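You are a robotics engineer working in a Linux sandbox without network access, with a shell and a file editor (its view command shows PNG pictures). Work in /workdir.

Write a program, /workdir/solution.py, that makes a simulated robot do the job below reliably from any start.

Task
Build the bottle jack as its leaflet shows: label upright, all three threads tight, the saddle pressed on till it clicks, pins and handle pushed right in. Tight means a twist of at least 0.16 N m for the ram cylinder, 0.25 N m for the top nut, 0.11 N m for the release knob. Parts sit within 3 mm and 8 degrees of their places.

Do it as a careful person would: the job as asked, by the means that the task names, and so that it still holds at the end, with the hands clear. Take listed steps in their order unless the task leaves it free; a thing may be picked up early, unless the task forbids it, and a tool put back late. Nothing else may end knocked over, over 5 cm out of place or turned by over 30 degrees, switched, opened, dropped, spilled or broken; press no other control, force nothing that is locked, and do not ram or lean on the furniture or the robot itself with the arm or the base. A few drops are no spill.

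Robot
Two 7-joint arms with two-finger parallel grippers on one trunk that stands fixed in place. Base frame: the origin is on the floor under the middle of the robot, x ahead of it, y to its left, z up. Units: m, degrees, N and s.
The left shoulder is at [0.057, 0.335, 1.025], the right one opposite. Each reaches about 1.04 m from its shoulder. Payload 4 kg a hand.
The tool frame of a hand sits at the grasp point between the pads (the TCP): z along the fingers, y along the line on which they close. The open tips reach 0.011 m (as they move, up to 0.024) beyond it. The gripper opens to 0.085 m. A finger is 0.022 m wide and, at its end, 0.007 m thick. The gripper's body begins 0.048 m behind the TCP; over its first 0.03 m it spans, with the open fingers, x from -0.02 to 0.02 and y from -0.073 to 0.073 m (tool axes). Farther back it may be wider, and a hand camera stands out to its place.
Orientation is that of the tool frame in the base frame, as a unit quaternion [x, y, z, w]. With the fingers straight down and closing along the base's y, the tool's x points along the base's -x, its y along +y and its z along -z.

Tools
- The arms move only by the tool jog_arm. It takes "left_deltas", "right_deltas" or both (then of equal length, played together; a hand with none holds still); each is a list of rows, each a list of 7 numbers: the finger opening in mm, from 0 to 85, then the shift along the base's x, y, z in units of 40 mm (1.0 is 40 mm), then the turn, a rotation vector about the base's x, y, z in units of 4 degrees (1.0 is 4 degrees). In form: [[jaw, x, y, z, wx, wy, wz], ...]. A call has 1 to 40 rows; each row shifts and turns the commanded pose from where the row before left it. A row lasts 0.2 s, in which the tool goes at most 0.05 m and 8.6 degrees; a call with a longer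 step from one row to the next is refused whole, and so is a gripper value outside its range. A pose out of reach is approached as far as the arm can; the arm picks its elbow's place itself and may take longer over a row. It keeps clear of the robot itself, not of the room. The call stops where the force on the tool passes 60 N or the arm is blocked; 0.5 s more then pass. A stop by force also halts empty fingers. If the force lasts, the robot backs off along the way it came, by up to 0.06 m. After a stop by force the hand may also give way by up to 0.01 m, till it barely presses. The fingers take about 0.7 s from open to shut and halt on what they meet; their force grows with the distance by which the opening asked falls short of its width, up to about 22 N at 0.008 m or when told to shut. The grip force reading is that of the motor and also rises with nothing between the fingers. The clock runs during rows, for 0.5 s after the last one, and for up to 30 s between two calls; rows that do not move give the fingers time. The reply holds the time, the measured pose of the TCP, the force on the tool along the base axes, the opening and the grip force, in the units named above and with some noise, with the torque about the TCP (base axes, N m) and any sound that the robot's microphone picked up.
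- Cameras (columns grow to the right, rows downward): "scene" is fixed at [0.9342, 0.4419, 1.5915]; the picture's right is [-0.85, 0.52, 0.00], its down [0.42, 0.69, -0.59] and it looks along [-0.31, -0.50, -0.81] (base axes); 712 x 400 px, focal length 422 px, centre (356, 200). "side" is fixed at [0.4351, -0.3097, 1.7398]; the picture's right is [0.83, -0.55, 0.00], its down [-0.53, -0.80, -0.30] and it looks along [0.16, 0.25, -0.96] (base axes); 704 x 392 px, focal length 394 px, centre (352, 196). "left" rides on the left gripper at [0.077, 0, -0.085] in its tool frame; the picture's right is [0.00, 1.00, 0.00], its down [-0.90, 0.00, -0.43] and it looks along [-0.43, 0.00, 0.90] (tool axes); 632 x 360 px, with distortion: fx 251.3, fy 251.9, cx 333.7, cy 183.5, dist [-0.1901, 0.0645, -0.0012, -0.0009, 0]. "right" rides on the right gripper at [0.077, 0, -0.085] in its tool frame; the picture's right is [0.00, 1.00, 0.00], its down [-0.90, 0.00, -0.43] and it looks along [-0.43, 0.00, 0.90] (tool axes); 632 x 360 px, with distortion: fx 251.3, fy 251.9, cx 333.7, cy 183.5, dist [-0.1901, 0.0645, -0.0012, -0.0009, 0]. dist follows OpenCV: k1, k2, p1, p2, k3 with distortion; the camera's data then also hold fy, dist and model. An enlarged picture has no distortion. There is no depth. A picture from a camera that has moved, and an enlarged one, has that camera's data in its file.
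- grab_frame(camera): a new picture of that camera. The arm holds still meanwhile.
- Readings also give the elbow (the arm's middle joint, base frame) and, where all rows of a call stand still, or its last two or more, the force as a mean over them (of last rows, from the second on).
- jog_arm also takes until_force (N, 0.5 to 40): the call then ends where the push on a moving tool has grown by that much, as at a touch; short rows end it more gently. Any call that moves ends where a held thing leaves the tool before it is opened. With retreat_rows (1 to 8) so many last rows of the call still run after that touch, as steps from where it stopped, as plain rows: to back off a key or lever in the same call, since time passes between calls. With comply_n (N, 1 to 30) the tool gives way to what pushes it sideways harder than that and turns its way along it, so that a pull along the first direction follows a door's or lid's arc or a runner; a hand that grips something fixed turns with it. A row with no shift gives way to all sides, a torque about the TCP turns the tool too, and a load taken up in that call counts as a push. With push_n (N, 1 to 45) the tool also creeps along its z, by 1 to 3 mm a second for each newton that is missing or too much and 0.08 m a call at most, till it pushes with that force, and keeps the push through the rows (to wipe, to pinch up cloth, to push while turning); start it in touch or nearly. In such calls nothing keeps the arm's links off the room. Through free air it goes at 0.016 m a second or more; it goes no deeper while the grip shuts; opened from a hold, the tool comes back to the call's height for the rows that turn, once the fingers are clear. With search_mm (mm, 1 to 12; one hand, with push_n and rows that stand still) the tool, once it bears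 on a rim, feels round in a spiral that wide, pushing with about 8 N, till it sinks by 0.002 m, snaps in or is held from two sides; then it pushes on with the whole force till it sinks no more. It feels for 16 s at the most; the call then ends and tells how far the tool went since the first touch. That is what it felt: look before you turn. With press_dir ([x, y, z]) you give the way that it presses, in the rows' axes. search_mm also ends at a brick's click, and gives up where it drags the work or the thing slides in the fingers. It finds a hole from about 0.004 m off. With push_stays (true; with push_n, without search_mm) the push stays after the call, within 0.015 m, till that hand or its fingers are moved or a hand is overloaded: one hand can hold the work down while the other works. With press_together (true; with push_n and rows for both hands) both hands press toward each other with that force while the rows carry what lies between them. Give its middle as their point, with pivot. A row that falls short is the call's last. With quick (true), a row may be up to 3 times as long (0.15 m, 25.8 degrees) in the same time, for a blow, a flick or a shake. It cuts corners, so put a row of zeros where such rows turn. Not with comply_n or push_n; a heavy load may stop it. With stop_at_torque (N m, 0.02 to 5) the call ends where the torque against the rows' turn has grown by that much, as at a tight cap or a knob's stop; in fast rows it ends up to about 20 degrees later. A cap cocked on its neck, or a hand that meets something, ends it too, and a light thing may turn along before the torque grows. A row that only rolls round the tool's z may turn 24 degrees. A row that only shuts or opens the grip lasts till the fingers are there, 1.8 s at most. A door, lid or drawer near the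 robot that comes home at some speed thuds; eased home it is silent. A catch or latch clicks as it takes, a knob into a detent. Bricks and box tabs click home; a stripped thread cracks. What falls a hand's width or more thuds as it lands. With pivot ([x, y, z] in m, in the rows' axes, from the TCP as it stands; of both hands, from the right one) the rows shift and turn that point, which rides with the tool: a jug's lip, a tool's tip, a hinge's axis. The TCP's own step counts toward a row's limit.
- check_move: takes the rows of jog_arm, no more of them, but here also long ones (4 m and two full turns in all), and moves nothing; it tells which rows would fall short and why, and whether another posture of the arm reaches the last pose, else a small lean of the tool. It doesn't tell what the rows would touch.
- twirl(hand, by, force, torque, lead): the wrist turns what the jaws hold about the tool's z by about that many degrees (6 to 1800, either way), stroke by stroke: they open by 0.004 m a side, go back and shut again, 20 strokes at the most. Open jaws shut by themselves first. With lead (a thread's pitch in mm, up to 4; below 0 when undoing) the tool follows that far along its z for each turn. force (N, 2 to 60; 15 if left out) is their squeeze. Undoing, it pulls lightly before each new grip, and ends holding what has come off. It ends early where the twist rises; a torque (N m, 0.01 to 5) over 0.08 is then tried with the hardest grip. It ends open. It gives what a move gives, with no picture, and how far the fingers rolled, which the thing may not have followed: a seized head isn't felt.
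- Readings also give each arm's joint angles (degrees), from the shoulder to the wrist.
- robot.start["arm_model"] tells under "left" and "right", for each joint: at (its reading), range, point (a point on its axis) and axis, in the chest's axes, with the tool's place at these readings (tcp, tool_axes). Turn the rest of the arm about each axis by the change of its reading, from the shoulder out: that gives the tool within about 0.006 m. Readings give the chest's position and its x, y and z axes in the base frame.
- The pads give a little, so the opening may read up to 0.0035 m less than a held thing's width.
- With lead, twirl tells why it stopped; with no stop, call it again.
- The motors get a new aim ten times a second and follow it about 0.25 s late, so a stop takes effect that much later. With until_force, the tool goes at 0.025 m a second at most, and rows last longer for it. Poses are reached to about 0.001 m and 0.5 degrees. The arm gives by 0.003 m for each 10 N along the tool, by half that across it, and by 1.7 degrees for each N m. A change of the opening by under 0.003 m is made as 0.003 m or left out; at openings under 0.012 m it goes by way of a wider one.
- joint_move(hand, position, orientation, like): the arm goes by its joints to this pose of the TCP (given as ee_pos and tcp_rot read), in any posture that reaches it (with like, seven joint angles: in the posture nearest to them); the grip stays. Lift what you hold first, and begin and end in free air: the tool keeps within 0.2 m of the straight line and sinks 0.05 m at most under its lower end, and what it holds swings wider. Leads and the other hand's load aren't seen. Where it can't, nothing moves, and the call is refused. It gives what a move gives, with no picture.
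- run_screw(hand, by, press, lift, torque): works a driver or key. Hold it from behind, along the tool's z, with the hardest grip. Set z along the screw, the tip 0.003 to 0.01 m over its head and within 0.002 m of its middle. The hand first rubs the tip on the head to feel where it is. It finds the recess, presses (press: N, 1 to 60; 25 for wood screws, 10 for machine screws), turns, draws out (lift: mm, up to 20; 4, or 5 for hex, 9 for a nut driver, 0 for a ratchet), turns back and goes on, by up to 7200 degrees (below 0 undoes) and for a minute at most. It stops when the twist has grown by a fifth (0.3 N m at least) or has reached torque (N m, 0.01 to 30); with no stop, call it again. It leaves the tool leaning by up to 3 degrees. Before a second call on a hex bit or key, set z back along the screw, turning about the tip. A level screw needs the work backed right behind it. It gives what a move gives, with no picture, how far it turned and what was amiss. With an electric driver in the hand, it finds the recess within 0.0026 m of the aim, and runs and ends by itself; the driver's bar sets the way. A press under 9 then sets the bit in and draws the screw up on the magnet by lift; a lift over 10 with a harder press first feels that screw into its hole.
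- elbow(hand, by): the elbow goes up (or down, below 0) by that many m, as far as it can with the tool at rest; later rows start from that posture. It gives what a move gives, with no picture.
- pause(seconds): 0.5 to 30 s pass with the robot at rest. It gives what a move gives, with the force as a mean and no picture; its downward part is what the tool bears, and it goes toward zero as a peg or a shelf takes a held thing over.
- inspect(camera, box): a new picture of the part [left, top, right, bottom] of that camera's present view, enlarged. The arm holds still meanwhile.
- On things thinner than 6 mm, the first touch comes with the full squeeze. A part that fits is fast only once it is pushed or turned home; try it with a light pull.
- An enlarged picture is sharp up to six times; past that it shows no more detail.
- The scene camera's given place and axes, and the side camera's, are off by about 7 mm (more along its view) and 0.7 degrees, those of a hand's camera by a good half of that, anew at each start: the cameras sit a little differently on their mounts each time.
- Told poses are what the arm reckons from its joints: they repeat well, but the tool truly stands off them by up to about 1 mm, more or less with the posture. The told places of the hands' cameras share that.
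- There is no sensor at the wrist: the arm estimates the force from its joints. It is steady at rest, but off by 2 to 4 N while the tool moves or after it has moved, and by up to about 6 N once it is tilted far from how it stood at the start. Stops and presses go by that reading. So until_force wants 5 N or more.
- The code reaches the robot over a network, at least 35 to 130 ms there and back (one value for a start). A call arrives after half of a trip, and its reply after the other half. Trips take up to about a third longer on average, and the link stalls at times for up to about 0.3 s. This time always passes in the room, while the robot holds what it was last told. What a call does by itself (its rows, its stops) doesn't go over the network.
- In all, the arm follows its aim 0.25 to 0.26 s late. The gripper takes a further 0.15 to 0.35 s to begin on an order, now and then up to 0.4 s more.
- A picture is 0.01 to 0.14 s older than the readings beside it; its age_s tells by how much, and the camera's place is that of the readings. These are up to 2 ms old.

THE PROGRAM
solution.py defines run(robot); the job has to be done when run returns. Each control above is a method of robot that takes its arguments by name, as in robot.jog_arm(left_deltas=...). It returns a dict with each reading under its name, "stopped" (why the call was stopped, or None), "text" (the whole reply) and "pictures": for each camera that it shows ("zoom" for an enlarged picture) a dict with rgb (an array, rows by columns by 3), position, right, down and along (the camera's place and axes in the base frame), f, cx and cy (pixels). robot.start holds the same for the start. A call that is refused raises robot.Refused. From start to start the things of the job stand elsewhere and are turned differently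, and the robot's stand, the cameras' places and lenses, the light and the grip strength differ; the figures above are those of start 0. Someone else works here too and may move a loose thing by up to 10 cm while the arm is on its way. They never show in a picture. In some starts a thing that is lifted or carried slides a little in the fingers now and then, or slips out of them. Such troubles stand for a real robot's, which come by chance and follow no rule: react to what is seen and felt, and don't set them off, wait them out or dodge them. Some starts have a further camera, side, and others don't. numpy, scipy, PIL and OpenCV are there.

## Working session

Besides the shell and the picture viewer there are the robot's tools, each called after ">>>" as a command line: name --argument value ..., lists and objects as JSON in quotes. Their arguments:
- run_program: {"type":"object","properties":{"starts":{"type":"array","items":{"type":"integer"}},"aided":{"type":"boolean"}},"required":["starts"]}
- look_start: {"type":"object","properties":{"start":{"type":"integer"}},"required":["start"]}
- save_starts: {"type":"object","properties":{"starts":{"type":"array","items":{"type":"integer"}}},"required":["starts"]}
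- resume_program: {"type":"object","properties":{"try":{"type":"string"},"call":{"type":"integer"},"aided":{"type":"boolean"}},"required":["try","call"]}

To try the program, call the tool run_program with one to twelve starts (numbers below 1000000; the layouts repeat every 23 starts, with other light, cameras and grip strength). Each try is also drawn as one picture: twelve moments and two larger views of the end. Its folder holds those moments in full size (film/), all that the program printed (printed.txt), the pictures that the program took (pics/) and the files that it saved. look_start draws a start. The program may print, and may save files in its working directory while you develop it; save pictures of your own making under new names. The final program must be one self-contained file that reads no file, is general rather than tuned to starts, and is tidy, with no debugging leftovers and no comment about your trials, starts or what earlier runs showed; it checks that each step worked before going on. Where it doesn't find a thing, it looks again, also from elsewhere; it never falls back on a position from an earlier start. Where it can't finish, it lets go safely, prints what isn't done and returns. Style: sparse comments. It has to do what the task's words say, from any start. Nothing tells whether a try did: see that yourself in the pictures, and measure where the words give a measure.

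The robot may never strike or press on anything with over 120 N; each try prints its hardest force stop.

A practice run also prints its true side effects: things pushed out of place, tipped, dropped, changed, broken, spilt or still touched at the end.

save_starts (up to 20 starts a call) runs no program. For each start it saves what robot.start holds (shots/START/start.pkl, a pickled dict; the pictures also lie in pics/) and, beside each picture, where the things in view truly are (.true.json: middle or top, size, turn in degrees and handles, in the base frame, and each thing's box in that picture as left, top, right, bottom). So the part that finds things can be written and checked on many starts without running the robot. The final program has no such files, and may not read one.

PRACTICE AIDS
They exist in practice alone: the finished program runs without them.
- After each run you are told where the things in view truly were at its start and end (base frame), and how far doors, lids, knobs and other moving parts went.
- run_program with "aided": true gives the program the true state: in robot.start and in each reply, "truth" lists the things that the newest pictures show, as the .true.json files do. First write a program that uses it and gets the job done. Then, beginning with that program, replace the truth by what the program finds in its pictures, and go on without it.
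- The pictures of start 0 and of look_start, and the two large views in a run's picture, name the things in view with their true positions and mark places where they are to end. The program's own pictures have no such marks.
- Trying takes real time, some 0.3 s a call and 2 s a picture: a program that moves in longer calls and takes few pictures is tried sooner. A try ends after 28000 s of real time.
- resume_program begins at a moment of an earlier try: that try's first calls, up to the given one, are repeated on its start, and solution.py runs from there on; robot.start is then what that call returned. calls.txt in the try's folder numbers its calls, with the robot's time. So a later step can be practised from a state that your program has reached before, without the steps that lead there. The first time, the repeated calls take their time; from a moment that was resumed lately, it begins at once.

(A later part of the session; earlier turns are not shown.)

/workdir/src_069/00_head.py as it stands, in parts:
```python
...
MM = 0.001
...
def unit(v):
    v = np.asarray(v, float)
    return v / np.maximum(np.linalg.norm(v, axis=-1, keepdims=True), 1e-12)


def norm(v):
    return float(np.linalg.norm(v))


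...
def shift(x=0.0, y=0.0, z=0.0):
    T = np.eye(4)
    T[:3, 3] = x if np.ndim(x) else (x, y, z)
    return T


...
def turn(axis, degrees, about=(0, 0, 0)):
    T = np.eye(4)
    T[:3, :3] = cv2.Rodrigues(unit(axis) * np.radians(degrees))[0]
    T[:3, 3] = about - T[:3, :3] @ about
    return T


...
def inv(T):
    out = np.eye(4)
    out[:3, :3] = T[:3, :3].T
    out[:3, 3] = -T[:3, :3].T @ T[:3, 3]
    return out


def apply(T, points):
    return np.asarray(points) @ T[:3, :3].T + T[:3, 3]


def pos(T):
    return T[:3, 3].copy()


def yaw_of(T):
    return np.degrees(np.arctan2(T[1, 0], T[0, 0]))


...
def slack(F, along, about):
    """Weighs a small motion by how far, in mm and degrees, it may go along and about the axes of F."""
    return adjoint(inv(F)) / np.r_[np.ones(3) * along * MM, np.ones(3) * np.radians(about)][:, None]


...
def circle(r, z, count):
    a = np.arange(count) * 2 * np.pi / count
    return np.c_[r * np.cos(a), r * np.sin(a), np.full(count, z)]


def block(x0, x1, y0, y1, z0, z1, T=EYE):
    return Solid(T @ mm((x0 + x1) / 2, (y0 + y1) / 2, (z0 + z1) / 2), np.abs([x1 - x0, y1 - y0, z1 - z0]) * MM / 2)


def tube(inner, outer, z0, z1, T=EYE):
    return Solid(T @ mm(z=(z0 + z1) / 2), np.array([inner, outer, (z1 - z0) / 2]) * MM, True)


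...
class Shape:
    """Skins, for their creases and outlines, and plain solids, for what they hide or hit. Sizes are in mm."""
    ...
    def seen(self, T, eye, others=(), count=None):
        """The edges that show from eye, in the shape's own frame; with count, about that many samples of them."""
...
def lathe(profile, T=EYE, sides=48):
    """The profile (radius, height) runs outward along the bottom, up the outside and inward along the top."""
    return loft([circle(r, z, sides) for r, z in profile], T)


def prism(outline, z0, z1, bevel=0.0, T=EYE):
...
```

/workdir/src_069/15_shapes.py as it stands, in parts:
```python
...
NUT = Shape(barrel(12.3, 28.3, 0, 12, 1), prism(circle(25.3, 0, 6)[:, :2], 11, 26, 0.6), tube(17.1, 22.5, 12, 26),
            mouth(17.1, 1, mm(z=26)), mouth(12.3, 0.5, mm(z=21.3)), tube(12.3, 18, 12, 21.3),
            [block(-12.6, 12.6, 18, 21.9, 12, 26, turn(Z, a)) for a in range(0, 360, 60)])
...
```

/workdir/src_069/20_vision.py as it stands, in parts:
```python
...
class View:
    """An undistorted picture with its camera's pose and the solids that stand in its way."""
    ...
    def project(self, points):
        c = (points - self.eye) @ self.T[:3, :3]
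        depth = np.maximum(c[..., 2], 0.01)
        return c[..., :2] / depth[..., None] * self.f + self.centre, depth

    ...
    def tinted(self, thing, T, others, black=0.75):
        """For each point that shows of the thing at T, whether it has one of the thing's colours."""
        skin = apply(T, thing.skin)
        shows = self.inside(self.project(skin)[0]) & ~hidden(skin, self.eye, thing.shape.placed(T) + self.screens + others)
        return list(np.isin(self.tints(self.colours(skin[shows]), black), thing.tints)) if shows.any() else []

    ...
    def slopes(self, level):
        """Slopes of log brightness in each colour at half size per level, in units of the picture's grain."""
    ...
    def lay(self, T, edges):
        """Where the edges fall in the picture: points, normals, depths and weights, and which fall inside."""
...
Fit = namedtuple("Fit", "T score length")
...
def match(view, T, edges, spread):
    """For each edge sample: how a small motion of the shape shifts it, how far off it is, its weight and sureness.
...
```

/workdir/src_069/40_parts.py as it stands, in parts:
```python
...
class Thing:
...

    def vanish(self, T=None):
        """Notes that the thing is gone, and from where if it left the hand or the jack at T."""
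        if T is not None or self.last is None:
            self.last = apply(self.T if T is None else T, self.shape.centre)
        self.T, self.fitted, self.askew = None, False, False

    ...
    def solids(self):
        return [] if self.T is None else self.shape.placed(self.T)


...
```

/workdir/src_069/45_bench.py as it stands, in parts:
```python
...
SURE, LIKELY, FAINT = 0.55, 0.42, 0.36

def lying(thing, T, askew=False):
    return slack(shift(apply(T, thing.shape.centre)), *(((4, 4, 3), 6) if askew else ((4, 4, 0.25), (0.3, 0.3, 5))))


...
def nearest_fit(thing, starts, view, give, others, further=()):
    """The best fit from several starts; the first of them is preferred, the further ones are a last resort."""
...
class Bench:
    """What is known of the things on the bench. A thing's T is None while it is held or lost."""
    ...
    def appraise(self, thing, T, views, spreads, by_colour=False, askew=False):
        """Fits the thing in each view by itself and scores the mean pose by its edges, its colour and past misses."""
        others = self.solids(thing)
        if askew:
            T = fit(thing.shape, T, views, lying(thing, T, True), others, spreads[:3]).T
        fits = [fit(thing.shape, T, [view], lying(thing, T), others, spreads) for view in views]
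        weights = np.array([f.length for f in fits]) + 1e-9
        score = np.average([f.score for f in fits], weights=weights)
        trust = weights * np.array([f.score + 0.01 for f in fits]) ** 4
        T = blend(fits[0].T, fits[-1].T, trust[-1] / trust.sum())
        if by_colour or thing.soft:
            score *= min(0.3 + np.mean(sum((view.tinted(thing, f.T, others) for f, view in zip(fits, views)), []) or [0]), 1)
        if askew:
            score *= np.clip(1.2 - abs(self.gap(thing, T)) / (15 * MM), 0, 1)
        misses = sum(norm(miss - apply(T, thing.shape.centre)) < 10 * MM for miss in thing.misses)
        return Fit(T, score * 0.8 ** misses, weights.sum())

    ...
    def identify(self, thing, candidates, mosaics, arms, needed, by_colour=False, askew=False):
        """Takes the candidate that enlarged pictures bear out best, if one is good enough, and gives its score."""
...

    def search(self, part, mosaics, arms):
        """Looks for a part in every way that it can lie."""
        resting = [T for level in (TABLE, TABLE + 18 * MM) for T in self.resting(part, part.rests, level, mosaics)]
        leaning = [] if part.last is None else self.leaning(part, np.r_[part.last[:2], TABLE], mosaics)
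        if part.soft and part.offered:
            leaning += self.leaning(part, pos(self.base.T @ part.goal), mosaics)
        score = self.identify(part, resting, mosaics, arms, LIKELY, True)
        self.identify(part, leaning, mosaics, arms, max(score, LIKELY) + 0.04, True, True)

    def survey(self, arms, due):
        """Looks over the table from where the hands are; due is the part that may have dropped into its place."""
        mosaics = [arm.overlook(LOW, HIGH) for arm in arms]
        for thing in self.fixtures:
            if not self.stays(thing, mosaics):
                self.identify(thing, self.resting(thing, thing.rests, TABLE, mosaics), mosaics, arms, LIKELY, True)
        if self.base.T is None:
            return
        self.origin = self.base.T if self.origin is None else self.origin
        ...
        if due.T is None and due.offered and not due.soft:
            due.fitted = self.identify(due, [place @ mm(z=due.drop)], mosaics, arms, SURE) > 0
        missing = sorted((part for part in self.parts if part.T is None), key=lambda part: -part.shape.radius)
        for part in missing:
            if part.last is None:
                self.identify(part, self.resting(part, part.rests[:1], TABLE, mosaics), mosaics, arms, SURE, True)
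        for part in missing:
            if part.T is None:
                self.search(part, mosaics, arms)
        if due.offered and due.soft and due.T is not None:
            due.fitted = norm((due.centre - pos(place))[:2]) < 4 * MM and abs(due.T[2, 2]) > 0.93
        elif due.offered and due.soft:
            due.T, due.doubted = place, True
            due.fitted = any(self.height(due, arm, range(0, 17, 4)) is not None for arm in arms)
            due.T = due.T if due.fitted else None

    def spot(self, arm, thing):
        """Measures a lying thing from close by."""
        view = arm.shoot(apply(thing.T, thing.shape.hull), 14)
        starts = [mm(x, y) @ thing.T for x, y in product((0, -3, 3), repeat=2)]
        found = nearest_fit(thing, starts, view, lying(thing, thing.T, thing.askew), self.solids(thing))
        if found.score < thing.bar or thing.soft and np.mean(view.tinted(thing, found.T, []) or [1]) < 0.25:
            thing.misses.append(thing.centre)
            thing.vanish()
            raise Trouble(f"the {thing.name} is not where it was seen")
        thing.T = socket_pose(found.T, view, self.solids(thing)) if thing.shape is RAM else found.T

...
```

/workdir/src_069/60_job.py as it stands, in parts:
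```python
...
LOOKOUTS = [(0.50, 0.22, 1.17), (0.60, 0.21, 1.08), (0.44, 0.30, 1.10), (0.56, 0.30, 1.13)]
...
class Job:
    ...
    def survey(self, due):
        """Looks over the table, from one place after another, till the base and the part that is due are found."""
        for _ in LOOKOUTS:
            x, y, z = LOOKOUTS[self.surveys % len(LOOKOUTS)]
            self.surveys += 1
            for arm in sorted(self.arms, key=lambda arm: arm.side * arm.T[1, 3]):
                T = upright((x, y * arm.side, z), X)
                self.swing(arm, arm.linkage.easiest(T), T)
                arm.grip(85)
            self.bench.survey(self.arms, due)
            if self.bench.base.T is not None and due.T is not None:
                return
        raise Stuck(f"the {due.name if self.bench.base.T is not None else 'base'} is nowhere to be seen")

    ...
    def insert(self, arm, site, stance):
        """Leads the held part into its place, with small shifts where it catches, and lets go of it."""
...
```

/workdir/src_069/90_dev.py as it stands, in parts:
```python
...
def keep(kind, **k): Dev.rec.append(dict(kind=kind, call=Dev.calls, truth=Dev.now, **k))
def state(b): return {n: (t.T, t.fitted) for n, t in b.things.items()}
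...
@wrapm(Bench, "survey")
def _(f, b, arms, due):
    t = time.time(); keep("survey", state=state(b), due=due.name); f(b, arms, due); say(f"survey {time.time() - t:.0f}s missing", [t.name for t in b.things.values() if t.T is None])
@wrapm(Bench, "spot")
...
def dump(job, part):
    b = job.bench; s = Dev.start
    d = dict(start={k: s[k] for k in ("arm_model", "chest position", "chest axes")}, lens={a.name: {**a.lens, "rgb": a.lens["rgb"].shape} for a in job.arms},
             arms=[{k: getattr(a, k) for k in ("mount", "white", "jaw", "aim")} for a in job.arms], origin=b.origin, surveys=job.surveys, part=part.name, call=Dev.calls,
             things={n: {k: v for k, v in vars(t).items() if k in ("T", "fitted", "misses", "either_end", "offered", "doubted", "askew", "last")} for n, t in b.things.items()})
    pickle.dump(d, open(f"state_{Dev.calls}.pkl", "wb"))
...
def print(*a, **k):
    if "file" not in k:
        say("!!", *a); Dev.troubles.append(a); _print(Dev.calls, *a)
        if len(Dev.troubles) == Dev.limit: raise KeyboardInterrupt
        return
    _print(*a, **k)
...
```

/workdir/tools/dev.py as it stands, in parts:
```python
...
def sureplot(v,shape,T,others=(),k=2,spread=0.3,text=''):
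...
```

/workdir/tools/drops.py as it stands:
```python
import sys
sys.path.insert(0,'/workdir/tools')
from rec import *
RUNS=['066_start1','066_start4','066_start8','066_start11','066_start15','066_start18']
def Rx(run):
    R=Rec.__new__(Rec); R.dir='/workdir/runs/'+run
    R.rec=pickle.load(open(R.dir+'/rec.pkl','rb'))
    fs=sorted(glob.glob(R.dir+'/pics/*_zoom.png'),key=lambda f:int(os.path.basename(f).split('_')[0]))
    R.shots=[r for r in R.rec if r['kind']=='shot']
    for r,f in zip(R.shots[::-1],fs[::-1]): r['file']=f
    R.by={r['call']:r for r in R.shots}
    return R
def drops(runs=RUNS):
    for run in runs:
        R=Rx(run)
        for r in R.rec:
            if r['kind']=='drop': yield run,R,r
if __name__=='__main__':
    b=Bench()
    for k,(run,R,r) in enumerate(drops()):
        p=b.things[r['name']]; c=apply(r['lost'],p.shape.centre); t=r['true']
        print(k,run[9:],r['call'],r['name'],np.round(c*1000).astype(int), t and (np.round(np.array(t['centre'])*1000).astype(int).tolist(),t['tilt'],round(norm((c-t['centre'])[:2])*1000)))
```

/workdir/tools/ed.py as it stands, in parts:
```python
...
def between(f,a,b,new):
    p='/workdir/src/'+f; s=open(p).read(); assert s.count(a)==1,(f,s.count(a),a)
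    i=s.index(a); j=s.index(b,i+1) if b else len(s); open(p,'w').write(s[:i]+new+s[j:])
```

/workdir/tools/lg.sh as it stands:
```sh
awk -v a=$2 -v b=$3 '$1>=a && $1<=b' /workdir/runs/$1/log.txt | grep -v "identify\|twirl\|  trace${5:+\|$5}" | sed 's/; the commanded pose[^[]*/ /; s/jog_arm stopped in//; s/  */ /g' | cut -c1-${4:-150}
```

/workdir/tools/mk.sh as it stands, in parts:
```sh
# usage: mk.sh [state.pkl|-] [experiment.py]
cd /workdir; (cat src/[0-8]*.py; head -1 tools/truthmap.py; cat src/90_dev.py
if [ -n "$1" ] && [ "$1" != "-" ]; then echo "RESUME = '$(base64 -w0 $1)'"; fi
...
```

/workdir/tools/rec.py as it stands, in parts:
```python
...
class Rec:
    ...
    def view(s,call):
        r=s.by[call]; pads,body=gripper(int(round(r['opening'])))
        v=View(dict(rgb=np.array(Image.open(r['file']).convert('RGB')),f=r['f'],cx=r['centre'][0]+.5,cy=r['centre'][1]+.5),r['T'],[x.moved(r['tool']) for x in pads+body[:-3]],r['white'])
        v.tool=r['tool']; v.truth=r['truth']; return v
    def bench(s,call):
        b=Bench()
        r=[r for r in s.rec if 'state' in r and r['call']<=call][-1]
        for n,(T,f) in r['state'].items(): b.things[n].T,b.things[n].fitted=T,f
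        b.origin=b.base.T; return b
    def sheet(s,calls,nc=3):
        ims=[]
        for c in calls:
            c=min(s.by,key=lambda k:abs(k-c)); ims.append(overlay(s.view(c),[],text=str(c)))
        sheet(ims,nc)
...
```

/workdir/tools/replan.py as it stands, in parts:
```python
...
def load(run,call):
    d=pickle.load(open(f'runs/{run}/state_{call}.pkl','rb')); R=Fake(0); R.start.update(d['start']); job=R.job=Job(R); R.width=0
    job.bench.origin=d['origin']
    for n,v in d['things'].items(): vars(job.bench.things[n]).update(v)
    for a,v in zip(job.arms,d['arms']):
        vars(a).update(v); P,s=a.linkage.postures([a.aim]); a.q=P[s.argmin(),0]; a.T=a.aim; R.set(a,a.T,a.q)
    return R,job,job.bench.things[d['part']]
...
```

```bash
cd /workdir; grep "top nut" /tmp/s.txt; sed -n '/^class Shape/,$p' src/00_head.py; sh tools/lg.sh 069_start54 405 445 200 "trace\|  base" | head -20
```

```text
start46 408 l top nut       pos 0.47 0.49 0.54 e [ 0.3 -0.6  0. ] d [-0.2 -0.1  0.2] [-0.5 -0.2  0.6]
start47 465 l top nut       pos 0.57 0.58 0.58 e [0.5 0.5 0. ] d [-0. -0.  0.] [-0.  -0.1  0.2]
start48 338 l top nut       pos 0.59 0.59 0.60 e [0.  0.1 0. ] d [-0.  -0.   0.1] [-0.1 -0.1  0.2]
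start49 391 l top nut       pos 0.49 0.50 0.50 e [-0.2  0.8  0. ] d [ 0.  -0.   0.1] [ 0.  -0.1  0.3]
start50 343 l top nut       pos 0.58 0.58 0.58 e [-0.2  0.6  0. ] d [-0. -0.  0.] [-0.1 -0.1  0.2]
start51 488 r top nut       pos 0.57 0.57 0.58 e [0.2 0.1 0. ] d [-0.  -0.1  0.1] [-0.  -0.2  0.2]
start51 493 r top nut       pos 0.54 0.54 0.55 e [ 0.4 -0.3  0. ] d [-0.  -0.   0.1] [-0.2 -0.1  0.2]
start52 437 l top nut       pos 0.47 0.47 0.48 e [-0.1  0.2  0. ] d [-0.1  0.   0.1] [-0.2  0.1  0.3]
start53 355 r top nut       pos 0.51 0.53 0.56 e [0.6 0.8 0. ] d [-0.1 -0.   0.1] [-0.4 -0.1  0.5]
start54 409 l top nut       pos 0.37 0.37 0.38 e [-0.8  0.6  0. ] d [ 0.  -0.   0.1] [ 0.  -0.1  0.2]
start54 459 l top nut       pos 0.52 0.52 0.53 e [-0.7 -0.1  0. ] d [ 0.1 -0.   0.1] [ 0.2 -0.1  0.3]
start55 389 l top nut       pos 0.51 0.51 0.52 e [-0.4  0.   0. ] d [ 0.  -0.1  0.1] [ 0.  -0.2  0.2]
start56 547 l top nut       pos 0.33 0.36 0.45 e [ 1.2 -2.2  0. ] d [-0.2  0.2  0.3] [-0.6  0.6  1. ]
start56 597 l top nut       pos 0.34 0.37 0.46 e [ 1.1 -2.1  0. ] d [-0.2  0.2  0.3] [-0.6  0.6  0.9]
start57 379 r top nut       pos 0.60 0.60 0.61 e [-0.5  0.3  0. ] d [ 0.  -0.   0.1] [ 0.  -0.1  0.3]
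class Shape:
    """Skins, for their creases and outlines, and plain solids, for what they hide or hit. Sizes are in mm."""

    def __init__(self, *pieces):
        pieces = [p for piece in pieces for p in (piece if isinstance(piece, list) else [piece])]
        self.solids = [p for p in pieces if isinstance(p, Solid)]
        skins = [p for p in pieces if not isinstance(p, Solid)]
        self.at, self.along, self.length, self.left, self.right = map(np.concatenate, zip(*skins))
        self.levels = [(normals * self.at).sum(1) for normals in (self.left, self.right)]
        self.sharp = (self.left * self.right).sum(1) < 0.85
        self.hull = np.concatenate([s.surface(6 * MM) for s in self.solids])
        self.centre = (self.hull.min(0) + self.hull.max(0)) / 2
        self.radius = np.linalg.norm(self.at - self.centre, axis=1).max()

    def placed(self, T):
        return [s.moved(T) for s in self.solids]

    def seen(self, T, eye, others=(), count=None):
        """The edges that show from eye, in the shape's own frame; with count, about that many samples of them."""
        local = apply(inv(T), eye)
        a, b = (normals @ local > level for normals, level in zip((self.left, self.right), self.levels))
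        i = np.flatnonzero((a != b) | (self.sharp & a))
        weight = self.length[i] * np.where(a[i] != b[i], 1.0, 0.5)
        if count and count < len(i):
            i = i[np.searchsorted(np.cumsum(weight), (np.arange(count) + 0.5) / count * weight.sum())]
            weight = np.full(count, weight.sum() / count)
        shows = ~hidden(self.at[i], local, self.solids) & ~hidden(apply(T, self.at[i]), eye, others)
        return Edges(self.at[i[shows]], self.along[i[shows]], weight[shows])


def loft(rings, T=EYE, spacing=2.5 * MM):
    """Edge samples of the skin over closed rings, each with the normals of the faces on its two sides."""
    v = apply(T, np.array(rings) * MM)
    nxt = np.roll(v, -1, 1)
    face = unit(np.cross(nxt[1:] - v[:-1], v[1:] - nxt[:-1]))
    start = np.r_[v[1:-1].reshape(-1, 3), v[:-1].reshape(-1, 3)]
    end = np.r_[nxt[1:-1].reshape(-1, 3), v[1:].reshape(-1, 3)]
    left = np.r_[face[:-1].reshape(-1, 3), face.reshape(-1, 3)]
    right = np.r_[face[1:].reshape(-1, 3), np.roll(face, 1, 1).reshape(-1, 3)]
    length = np.linalg.norm(end - start, axis=1)
    count = np.where((left * right).sum(1) < 0.9999, np.ceil(length / spacing), 0).astype(int)
    i = np.repeat(np.arange(len(count)), count)
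    t = (np.arange(len(i)) - (np.cumsum(count) - count)[i] + 0.5) / count[i]
    return start[i] + (end - start)[i] * t[:, None], unit(end - start)[i], length[i] / count[i], left[i], right[i]


def lathe(profile, T=EYE, sides=48):
    """The profile (radius, height) runs outward along the bottom, up the outside and inward along the top."""
    return loft([circle(r, z, sides) for r, z in profile], T)


def prism(outline, z0, z1, bevel=0.0, T=EYE):
    outline = np.array(outline, float)
    middle = (outline.min(0) + outline.max(0)) / 2
    half = outline.max(0) - middle
    inset = middle + (outline - middle) * (1 - bevel / half)
    levels = [(outline * 0 + middle, z0), (inset, z0), (outline, z0 + bevel),
              (outline, z1 - bevel), (inset, z1), (outline * 0 + middle, z1)]
    if not bevel:
        levels = levels[:2] + levels[4:]
    return loft([np.c_[o, np.full(len(o), z)] for o, z in levels], T)


def rectangle(x0, x1, y0, y1, radius=0.0):
    corners = [(x1 - radius, y1 - radius), (x0 + radius, y1 - radius), (x0 + radius, y0 + radius), (x1 - radius, y0 + radius)]
    arc = np.radians(np.linspace(0, 90, 7) if radius else [0])
    return [(x + radius * np.cos(a + k * np.pi / 2), y + radius * np.sin(a + k * np.pi / 2))
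            for k, (x, y) in enumerate(corners) for a in arc]


def barrel(inner, outer, z0, z1, bevel=0.0, mouth=0.0, T=EYE):
    middle = (inner + outer) / 2 if inner else 0
    profile = [(middle, z0), (outer - bevel, z0), (outer, z0 + bevel), (outer, z1 - bevel), (outer - bevel, z1)]
    if inner:
        profile += [(inner + mouth, z1), (inner, z1 - mouth), (inner, z0 + mouth), (inner + mouth, z0)]
    profile.append((middle, z0 if inner else z1))
    profile = [p for p, before in zip(profile, [None] + profile) if p != before]
    return [lathe(profile, T), tube(inner, outer, z0, z1, T)]


def slab(x0, x1, y0, y1, z0, z1, bevel=0.0, radius=0.0):
    return [prism(rectangle(x0, x1, y0, y1, radius), z0, z1, bevel), block(x0, x1, y0, y1, z0, z1)]


def mouth(radius, bevel, T):
    """The rim of a hole that goes down T's z axis."""
    return lathe([(radius + 2, 0), (radius + bevel, 0), (radius, -bevel), (radius, -2)], T, 32)


def cross_hole(y, z, half):
    return [mouth(5.4, 1, mm(side * half, y, z) @ turn(Y, side * 90)) for side in (-1, 1)]


def clevis_head(y, z0, z1):
    outline = [(10, -z0), (-10, -z0), (-10, 2 - z1), (-8, -z1), (8, -z1), (10, 2 - z1)]
    return [prism(outline, -6, 6, 0.4, mm(0, y) @ turn(Z, 90) @ ALONG_Y), block(-6, 6, y - 10, y + 10, z0, z1),
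            *cross_hole(y, z1 - 11, 6)]


def torus(middle, thick):
    a = np.radians(np.arange(-1, 17) * 22.5)
    return [lathe(np.c_[middle + thick * np.cos(a), thick + thick * np.sin(a)]),
            tube(middle - thick, middle + thick, 0, 2 * thick)]
 409 888 spot top nut s0.37/0.37x10 moved [-1.5 1.9 0. ] e[-0.8 0.6 0. ] y-97 t0
 412 894 squeeze [(0.0, 49.3, 40.7), (56.0, 55.7, 0.1)] F [ 1. -2.4 1.3] off [0. 0.1 0.3]
 412 894 !! top nut: the fingers did not close on the top nut
 445 926 survey 14s missing []
 445 926 PLAN top nut to goal left tilt 15/15 w44 cost 1.9 0s
```

```bash
cd /workdir; export OMP_NUM_THREADS=1 OPENBLAS_NUM_THREADS=1; cat > /tmp/a.py <<'E'
import sys; sys.path.insert(0,'/workdir/tools')
from drops import *
from collections import defaultdict
S=defaultdict(lambda:[0,0,0]); ims=[]; VS=[]
for run in sorted(glob.glob('runs/069_start*')):
    R=Rx(os.path.basename(run))
    for r in R.rec:
        if r['kind']!='spot' or r['name']!='top nut': continue
        c=r['call']+1; v=R.view(c); b=Bench()
        for n,(T,f) in r['state'].items(): b.things[n].T,b.things[n].fitted=T,f
        n=b.things[r['name']]
        starts = [n.T@turn(Z,a) for a in (0,20,40)]
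        f=nearest_fit(n,starts,v,slack(shift(n.centre),(4,4,2),(0.3,0.3,5)),b.solids(n))
        print(run[-7:],c,round(f.score,2),round(yaw_of(inv(n.T)@f.T)))
        VS.append((v.rgb,v.f,v.centre,v.T,v.screens,f.T))
        e=NUT.seen(f.T,v.eye,v.screens); ins=v.lay(f.T,e)[4]; J,off,w,sure=match(v,f.T,e,0.3*MM)
        for p,o,ww,s in zip(e.at[ins]/MM,off,w,sure):
            rr=np.hypot(*p[:2]); k=(round(rr,1) if rr<19 or rr>26 else 'hex',round(p[2],1) if abs(p[2]-round(p[2]))<.01 or p[2]>20.5 and p[2]<21.4 else round(p[2])); S[k][0]+=ww; S[k][1]+=ww*s; S[k][2]+=ww*s*o
        if len(ims)<6 and c not in (465,338,343): ims.append(sureplot(v,NUT,f.T,k=2))
tot=sum(s[0] for s in S.values())
for k,s in sorted(S.items(),key=lambda k:-k[1][0])[:22]: print(k,round(s[0]/tot,3),round(s[1]/s[0],2))
sheet(ims,3,scale=0.9); pickle.dump([(a,b,c,d,None,e) for a,b,c,d,_,e in VS],open('/tmp/nut.pkl','wb'))
E
python3 /tmp/a.py
```

```text
start46 408 0.55 1
start47 465 0.58 0
start48 338 0.61 0
start49 391 0.5 0
start50 343 0.59 0
start51 488 0.59 22
start51 493 0.56 0
start52 437 0.49 0
start53 355 0.57 0
start54 409 0.57 38
start54 459 0.53 0
start55 389 0.52 0
start56 547 0.48 0
start56 597 0.49 0
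start57 379 0.62 0
('hex', 25) 0.121 0.66
('hex', np.float64(26.0)) 0.119 0.72
(np.float64(28.3), np.float64(11.0)) 0.106 0.65
(np.float64(17.0), np.float64(25.0)) 0.101 0.32
(np.float64(28.3), np.float64(1.0)) 0.096 0.65
('hex', 12) 0.074 0.63
(np.float64(18.0), np.float64(26.0)) 0.074 0.75
(np.float64(12.2), np.float64(20.8)) 0.074 0.59
(np.float64(27.3), np.float64(12.0)) 0.072 0.64
(np.float64(12.8), np.float64(21.3)) 0.052 0.2
(np.float64(12.3), np.float64(0.0)) 0.037 0.07
(np.float64(12.3), np.float64(12.0)) 0.025 0.22
('hex', 24) 0.005 0.58
('hex', 22) 0.005 0.73
('hex', 20) 0.005 0.69
('hex', 17) 0.005 0.76
('hex', 15) 0.005 0.8
('hex', 13) 0.005 0.67
(np.float64(28.3), 10) 0.004 0.73
(np.float64(28.3), 7) 0.004 0.76
(np.float64(28.3), 5) 0.004 0.68
(np.float64(28.3), 2) 0.004 0.62
```

View /tmp/m.png

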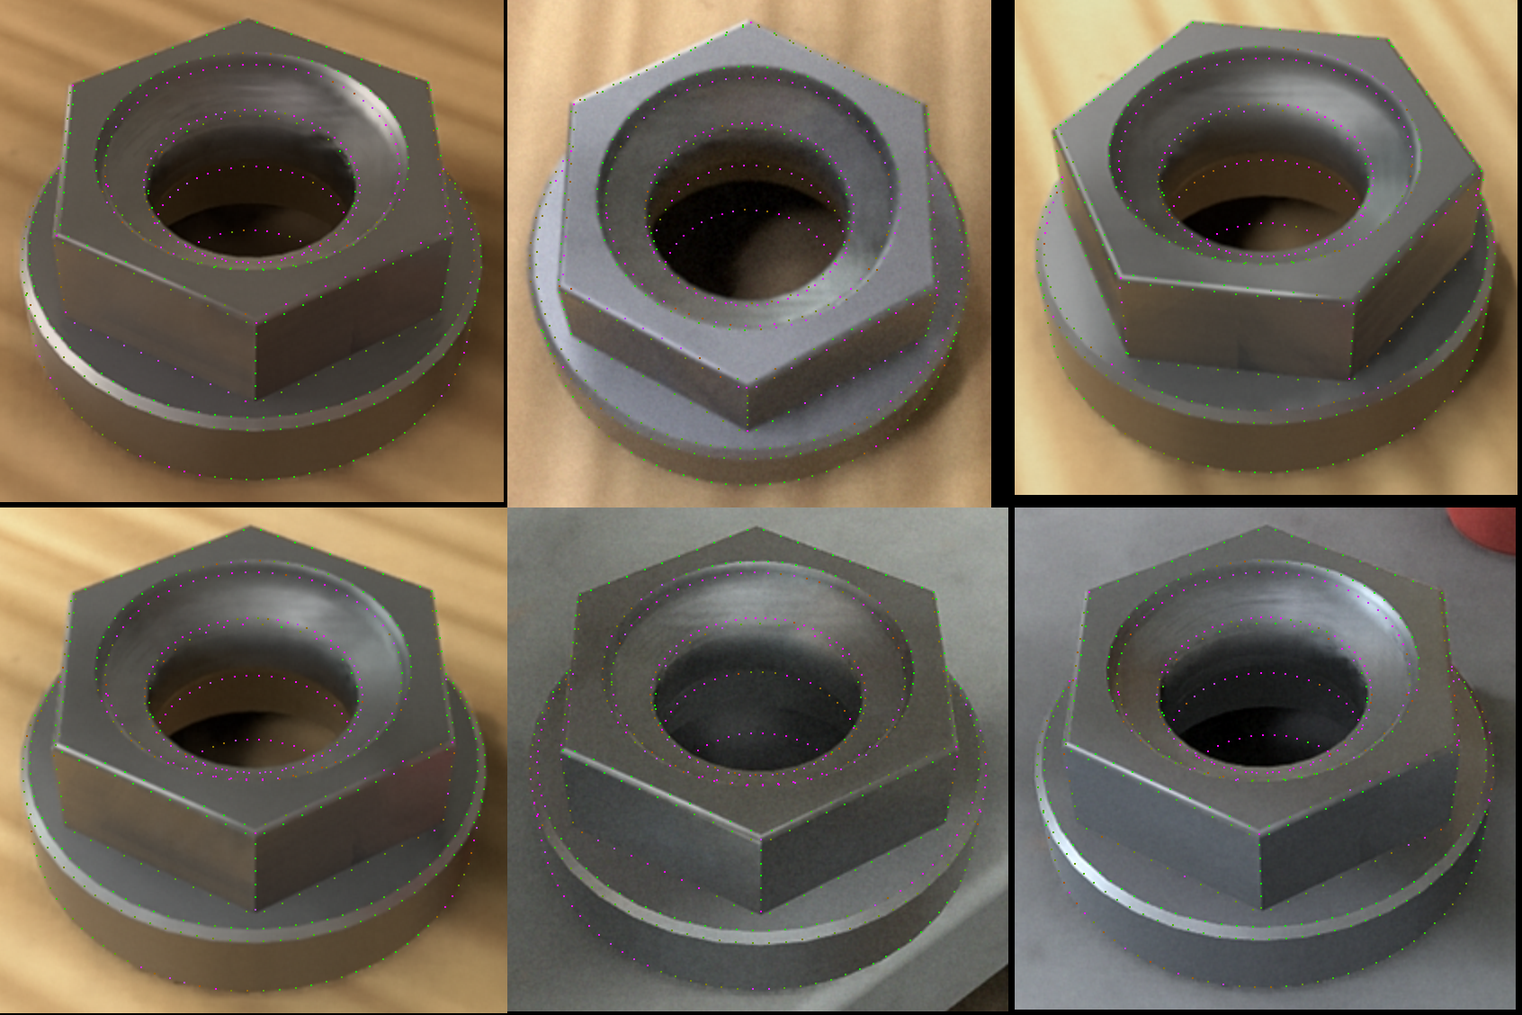

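```bash
cd /workdir; export OMP_NUM_THREADS=1 OPENBLAS_NUM_THREADS=1; cat > /tmp/a.py <<'E'
import sys; sys.path.insert(0,'/workdir/tools')
from drops import *
VS=pickle.load(open('/tmp/nut.pkl','rb'))
rs=np.arange(10,20,0.1); zs=np.arange(-2,24,0.2)
acc=np.zeros((len(zs),len(rs))); cnt=acc.copy()
for rgb,f,c,T,_,N in VS:
    v=View(dict(rgb=rgb,f=f,cx=c[0]+.5,cy=c[1]+.5),T)
    a=np.arange(120)*2*np.pi/120; R,Zs,A=np.meshgrid(rs,zs,a)
    L=np.stack([R*np.cos(A),R*np.sin(A),Zs],-1)*MM; P=apply(N,L); Tn=np.stack([-np.sin(A),np.cos(A),0*A],-1)@N[:3,:3].T
    eye=apply(inv(N),v.eye); t=(20.8*MM-L[...,2])/(eye[2]-L[...,2]); Q=L+(eye-L)*t[...,None]; ins=np.hypot(Q[...,0],Q[...,1])<11.3*MM
    uv=v.project(P)[0]; t=unit(v.project(P+Tn*1e-4)[0]-uv); m=uv.reshape(len(zs),-1,2).astype(np.float32)
    gx,gy=(cv2.remap(g,m,None,cv2.INTER_LINEAR).reshape(*R.shape,3) for g in v.slopes(0))
    ac=np.linalg.norm(gx*t[...,1:]-gy*t[...,:1],axis=-1); al=np.linalg.norm(gx*t[...,:1]+gy*t[...,1:],axis=-1)
    s=np.sqrt(np.maximum(ac-4*al,0)); acc+=(s*ins).sum(-1); cnt+=ins.sum(-1)
S=acc/np.maximum(cnt,100)
from scipy.ndimage import maximum_filter
pk=np.argwhere((S==maximum_filter(S,(9,15)))); pk=sorted(pk,key=lambda p:-S[tuple(p)])[:10]
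print([(round(rs[j],1),round(zs[i],1),round(S[i,j],2)) for i,j in pk])
for r in (12.3,16.2,16.5,17): j=np.argmin(abs(rs-r)); print(r,[(round(zs[i],1),round(S[i,j],2)) for i in range(1,len(zs)-1) if S[i,j]>S[i-1,j] and S[i,j]>S[i+1,j] and S[i,j]>.5])
E
python3 /tmp/a.py
```

```text
[(np.float64(11.6), np.float64(21.2), np.float64(4.57)), (np.float64(16.5), np.float64(0.8), np.float64(3.49)), (np.float64(12.5), np.float64(18.6), np.float64(2.18)), (np.float64(16.4), np.float64(14.8), np.float64(1.87)), (np.float64(19.2), np.float64(12.0), np.float64(1.87)), (np.float64(12.7), np.float64(12.2), np.float64(1.06)), (np.float64(19.9), np.float64(5.8), np.float64(1.04)), (np.float64(18.4), np.float64(8.4), np.float64(0.96)), (np.float64(19.2), np.float64(1.2), np.float64(0.4)), (np.float64(14.9), np.float64(-1.2), np.float64(0.25))]
12.3 [(np.float64(5.6), np.float64(1.3)), (np.float64(8.2), np.float64(0.91)), (np.float64(13.0), np.float64(0.99)), (np.float64(19.0), np.float64(2.15)), (np.float64(22.0), np.float64(4.33))]
16.2 [(np.float64(1.2), np.float64(3.45)), (np.float64(9.4), np.float64(0.54)), (np.float64(10.4), np.float64(0.55)), (np.float64(12.6), np.float64(1.51)), (np.float64(14.8), np.float64(1.86))]
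16.5 [(np.float64(0.8), np.float64(3.49)), (np.float64(9.2), np.float64(0.58)), (np.float64(12.0), np.float64(1.37)), (np.float64(12.4), np.float64(1.37)), (np.float64(14.6), np.float64(1.87))]
17 [(np.float64(0.2), np.float64(3.28)), (np.float64(8.6), np.float64(0.65)), (np.float64(11.2), np.float64(1.25)), (np.float64(14.2), np.float64(1.82))]
```

```bash
cd /workdir; export OMP_NUM_THREADS=1 OPENBLAS_NUM_THREADS=1; python3 - <<'E'
import sys; sys.path.insert(0,'tools'); from ed import *
between('15_shapes.py','NUT = Shape(','SADDLE = Shape','''NUT = Shape(lathe([(16.8, 12), (16.8, 0), (27.3, 0), (28.3, 1), (28.3, 11), (27.3, 12), (20, 12)]), tube(16.8, 28.3, 0, 12),
            prism(circle(25.3, 0, 6)[:, :2], 11, 26, 0.6), tube(17.1, 22.5, 12, 26), tube(12.3, 18, 19, 20.8),
            lathe([(19, 26), (18, 26), (12.3, 20.8), (12.3, 19), (14, 19)]),
            [block(-12.6, 12.6, 18, 21.9, 12, 26, turn(Z, a)) for a in range(0, 360, 60)])
''')
E
sed -n 14,22p src/15_shapes.py; cat tools/ed.py; cat > /tmp/a.py <<'E'
import sys; sys.path.insert(0,'/workdir/tools')
from drops import *
ims=[]
for run in sorted(glob.glob('runs/069_start*')):
    R=Rx(os.path.basename(run))
    for r in R.rec:
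        if r['kind']!='spot' or r['name']!='top nut': continue
        c=r['call']+1; v=R.view(c); b=Bench()
        for n,(T,f) in r['state'].items(): b.things[n].T,b.things[n].fitted=T,f
        n=b.things[r['name']]
        starts = [n.T@turn(Z,a) for a in (0,20,40)]
        f=nearest_fit(n,starts,v,slack(shift(n.centre),(4,4,2),(0.3,0.3,5)),b.solids(n))
        g=nearest_fit(n,starts,v,lying(n,n.T),b.solids(n))
        print(run[-7:],c,round(f.score,2),round(g.score,2),round(yaw_of(inv(n.T)@f.T)),((pos(f.T)-pos(g.T))*1000).round(1))
        if len(ims)<3 and c not in (465,338,343): ims.append(sureplot(v,NUT,f.T,k=2))
sheet(ims,3,scale=0.9)
E
python3 /tmp/a.py
```

```text
RAM = Shape(barrel(0, 12, 0, 149, 1), mouth(6, 1, mm(z=149)))
SOCKET = Shape(mouth(6, 1, EYE), tube(6, 12, -10, 0))
NUT = Shape(lathe([(16.8, 12), (16.8, 0), (27.3, 0), (28.3, 1), (28.3, 11), (27.3, 12), (20, 12)]), tube(16.8, 28.3, 0, 12),
            prism(circle(25.3, 0, 6)[:, :2], 11, 26, 0.6), tube(17.1, 22.5, 12, 26), tube(12.3, 18, 19, 20.8),
            lathe([(19, 26), (18, 26), (12.3, 20.8), (12.3, 19), (14, 19)]),
            [block(-12.6, 12.6, 18, 21.9, 12, 26, turn(Z, a)) for a in range(0, 360, 60)])
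SADDLE = Shape(barrel(0, 5.8, 0, 11, 0.8), barrel(0, 18, 10, 20, 0.8))
PLUNGER = Shape(barrel(0, 7, 0, 58, 0.8), clevis_head(0, 57, 80))
LEVER = Shape(slab(-9.5, 9.5, -43.7, 13.6, 0, 25.4, 0.3), cross_hole(0, 10.7, 9.5), cross_hole(-30, 10.7, 9.5),
def sub(f,*pairs):
    p='/workdir/src/'+f; s=open(p).read()
    for a,b in zip(pairs[::2],pairs[1::2]):
        assert s.count(a)==1,(f,s.count(a),a[:80]); s=s.replace(a,b)
    open(p,'w').write(s)
def between(f,a,b,new):
    p='/workdir/src/'+f; s=open(p).read(); assert s.count(a)==1,(f,s.count(a),a)
    i=s.index(a); j=s.index(b,i+1) if b else len(s); open(p,'w').write(s[:i]+new+s[j:])
start46 408 0.62 0.52 1 [-0.7 -0.3  0.8]
start47 465 0.69 0.65 0 [-0.1 -0.2  0.5]
start48 338 0.7 0.67 0 [-0.2 -0.1  0.4]
start49 391 0.59 0.56 0 [ 0.  -0.3  0.5]
start50 343 0.71 0.68 0 [-0.1 -0.1  0.3]
start51 488 0.67 0.64 22 [-0.1 -0.3  0.3]
start51 493 0.65 0.61 0 [-0.3 -0.2  0.4]
start52 437 0.54 0.51 0 [-0.3  0.2  0.4]
start53 355 0.64 0.55 0 [-0.6 -0.2  0.7]
start54 409 0.68 0.64 38 [ 0.1 -0.3  0.6]
start54 459 0.6 0.57 0 [ 0.3 -0.2  0.4]
start55 389 0.57 0.54 0 [ 0.  -0.3  0.3]
start56 547 0.55 0.36 0 [-0.8  0.9  1.3]
start56 597 0.55 0.37 0 [-0.8  0.8  1.3]
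start57 379 0.72 0.66 0 [ 0.1 -0.3  0.6]
```

View /tmp/m.png

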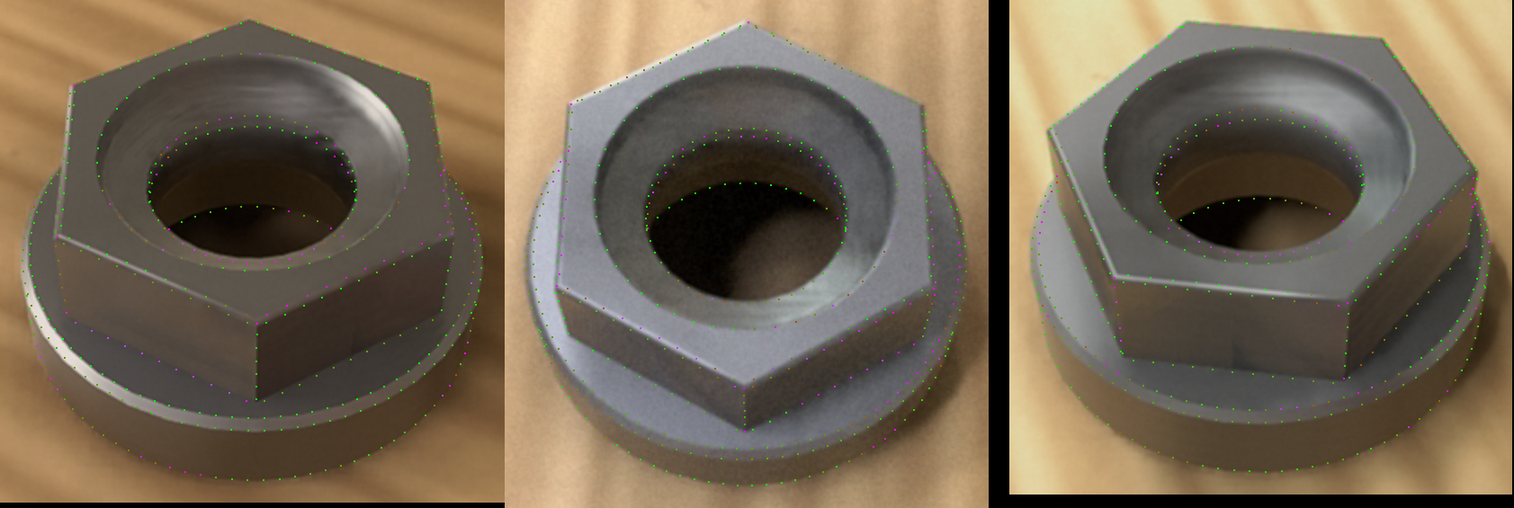

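```bash
cd /workdir; python3 - <<'E'
import sys; sys.path.insert(0,'tools'); from ed import *
sub('45_bench.py',
'''def lying(thing, T, askew=False):
    return slack(shift(apply(T, thing.shape.centre)), *(((4, 4, 3), 6) if askew else ((4, 4, 0.25), (0.3, 0.3, 5))))''',
'''def lying(thing, T, askew=False, rise=0.25):
    return slack(shift(apply(T, thing.shape.centre)), *(((4, 4, 3), 6) if askew else ((4, 4, rise), (0.3, 0.3, 5))))''',
'''        misses = sum(norm(miss - apply(T, thing.shape.centre)) < 10 * MM for miss in thing.misses)
        return Fit(T, score * 0.8 ** misses, weights.sum())''',
'''        return Fit(T, score * thing.discount(T), weights.sum())''',
'''        found = nearest_fit(thing, starts, view, lying(thing, thing.T, thing.askew), self.solids(thing))
        if found.score < thing.bar or thing.soft and np.mean(view.tinted(thing, found.T, []) or [1]) < 0.25:''',
'''        starts += [thing.T @ turn(Z, a) for a in (20, 40) if thing.shape is NUT]
        found = nearest_fit(thing, starts, view, lying(thing, thing.T, thing.askew, 1.5), self.solids(thing))
        off_colour = thing.soft and np.mean(view.tinted(thing, found.T, []) or [1]) < 0.25
        if found.score < thing.bar * thing.discount(thing.T) or off_colour:''',
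'''    def search(self, part, mosaics, arms):''','''    def search(self, part, mosaics, arms, needed):''',
'''        score = self.identify(part, resting, mosaics, arms, LIKELY, True)
        self.identify(part, leaning, mosaics, arms, max(score, LIKELY) + 0.04, True, True)''',
'''        score = self.identify(part, resting, mosaics, arms, needed, True)
        self.identify(part, leaning, mosaics, arms, max(score, needed) + 0.04, True, True)''',
'''    def survey(self, arms, due):''','''    def survey(self, arms, due, needed):''',
'''                self.search(part, mosaics, arms)''','''                self.search(part, mosaics, arms, needed if part is due else LIKELY)''')
sub('40_parts.py','''    def vanish(self, T=None):''','''    def discount(self, T):
        """What a score at T is worth after the times that the thing was sought there in vain."""
        return 0.8 ** sum(norm(miss - apply(T, self.shape.centre)) < 10 * MM for miss in self.misses)

    def vanish(self, T=None):''')
sub('60_job.py','''        for _ in LOOKOUTS:
''','''        for needed in [LIKELY] * len(LOOKOUTS) + [FAINT] * 2:
''','''self.bench.survey(self.arms, due)''','''self.bench.survey(self.arms, due, needed)''')
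sub('90_dev.py','''def _(f, b, arms, due):
    t = time.time(); keep("survey", state=state(b), due=due.name); f(b, arms, due);''','''def _(f, b, arms, due, *a):
    t = time.time(); keep("survey", state=state(b), due=due.name); f(b, arms, due, *a);''')
E
grep -n "\.survey(\|\.search(" tools/*.py exp/*.py | cut -c1-160 | head; sh tools/lg.sh 069_start53 185 232 260 "trace" | head -40; sed -n 214,222p runs/069_start53/calls.txt | cut -c1-250
```

```text
tools/bias.py:7:        m=re.search(r'PLAN (.*?) to (goal|stop)',l)
tools/bias.py:12:        m=re.search(r'load (.*?) True s([\d.]+)/([\d.]+)x\d+ slid \[(.*?)\] \[(.*?)\](?: e\[(.*?)\])?',l)
tools/droptest.py:37:        if not b.identify(p,[board@seat],mos,arms,LIKELY): b.search(p,mos,arms)
tools/surveytest.py:10:    t0=time.time(); b.survey(arms,b.parts[0]); tr=[t for k in R.by if c-18<=k<=c for t in R.by[k]['truth']]; out=[]
tools/tries.py:6:        m=re.search(r'  load (.*?) (True|False)',l)
exp/drop.py:2:    b = job.bench; job.prepare(); job.survey(b.parts[0])
exp/r2.py:9:    b = job.bench; job.prepare(); job.survey(b.parts[0]); part = b.things["O-ring"]
exp/r3.py:7:    b = job.bench; job.prepare(); job.survey(b.parts[0])
exp/r4.py:7:    b = job.bench; job.prepare(); job.survey(b.parts[0])
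exp/rings.py:2:    b = job.bench; job.prepare(); job.survey(b.parts[0])
 189 402 spot O-ring s0.77/0.77x1 moved [ 0. -0.3 0. ] e[-0.5 -0.6 0. ] y-118 t0
 191 406 squeeze [(0.0, 4.2, 24.2)] F [ 0.7 -0.7 5. ] off [-0.7 0.2 1.8]
 199 417 load O-ring True s0.74/0.74x1 slid [ 0. -0.4 -0.7] [ 1.5 -0.2 0.3] e[0.3 0.5 0.3] y145 t1
 200 417 base s0.69/0.69x1 moved [-0.1 -0.3 -0. ] yaw 1.6 e[-0.1 -0. 0.1] y-88 t0
 201 417 place s0.66/0.66x1 [0.1 0.1 0. ] [0. 0. 0.]
 202 422 let go at [ 0.4 -0.1 16. ] F [-0.6 -0.9 -3. ]
 204 425 finish
 213 440 base s0.66/0.66x1 moved [ 0.3 0.2 -0.1] yaw 1.7 e[0.2 0.3 0.1] y-88 t0
 216 449 row 23 (right hand): touch [] [[-0.9, 0.2, -1.0]]
 219 453 row 3 (right hand): the force on the tool passed its limit at 60 N (the reading [] [[-0.1, 0.2, -0.7]]
 220 454 bear 25 [0.8] 4 [0.1 -0.2 -0.7][1 0 0] [0.0 -0.2 -0.7][0 0 0]
 222 457 press O-ring 25 6.6
 223 457 base s0.67/0.67x1 moved [-0. 0.3 -0. ] yaw 1.7 e[0.2 0.6 0. ] y-88 t0
 224 457 height O-ring 0.0 e[1.1 0.8 0.7] y146 t0
 224 457 INSTALL ram cylinder
 224 457 PLAN ram cylinder to goal right tilt 45/45 w31.8 cost 2.1 0s
 231 470 spot ram cylinder s0.62/0.62x10 moved [0.4 0.4 0. ] e[ 0.7 -0.3 -0.1] y-129 t90
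214 443.4 s jog_arm
215 444.1 s jog_arm
216 449.4 s jog_arm
217 450.5 s jog_arm
218 451.6 s jog_arm
219 453.3 s jog_arm
220 454.1 s jog_arm
221 455.4 s jog_arm
222 457.4 s jog_arm
```

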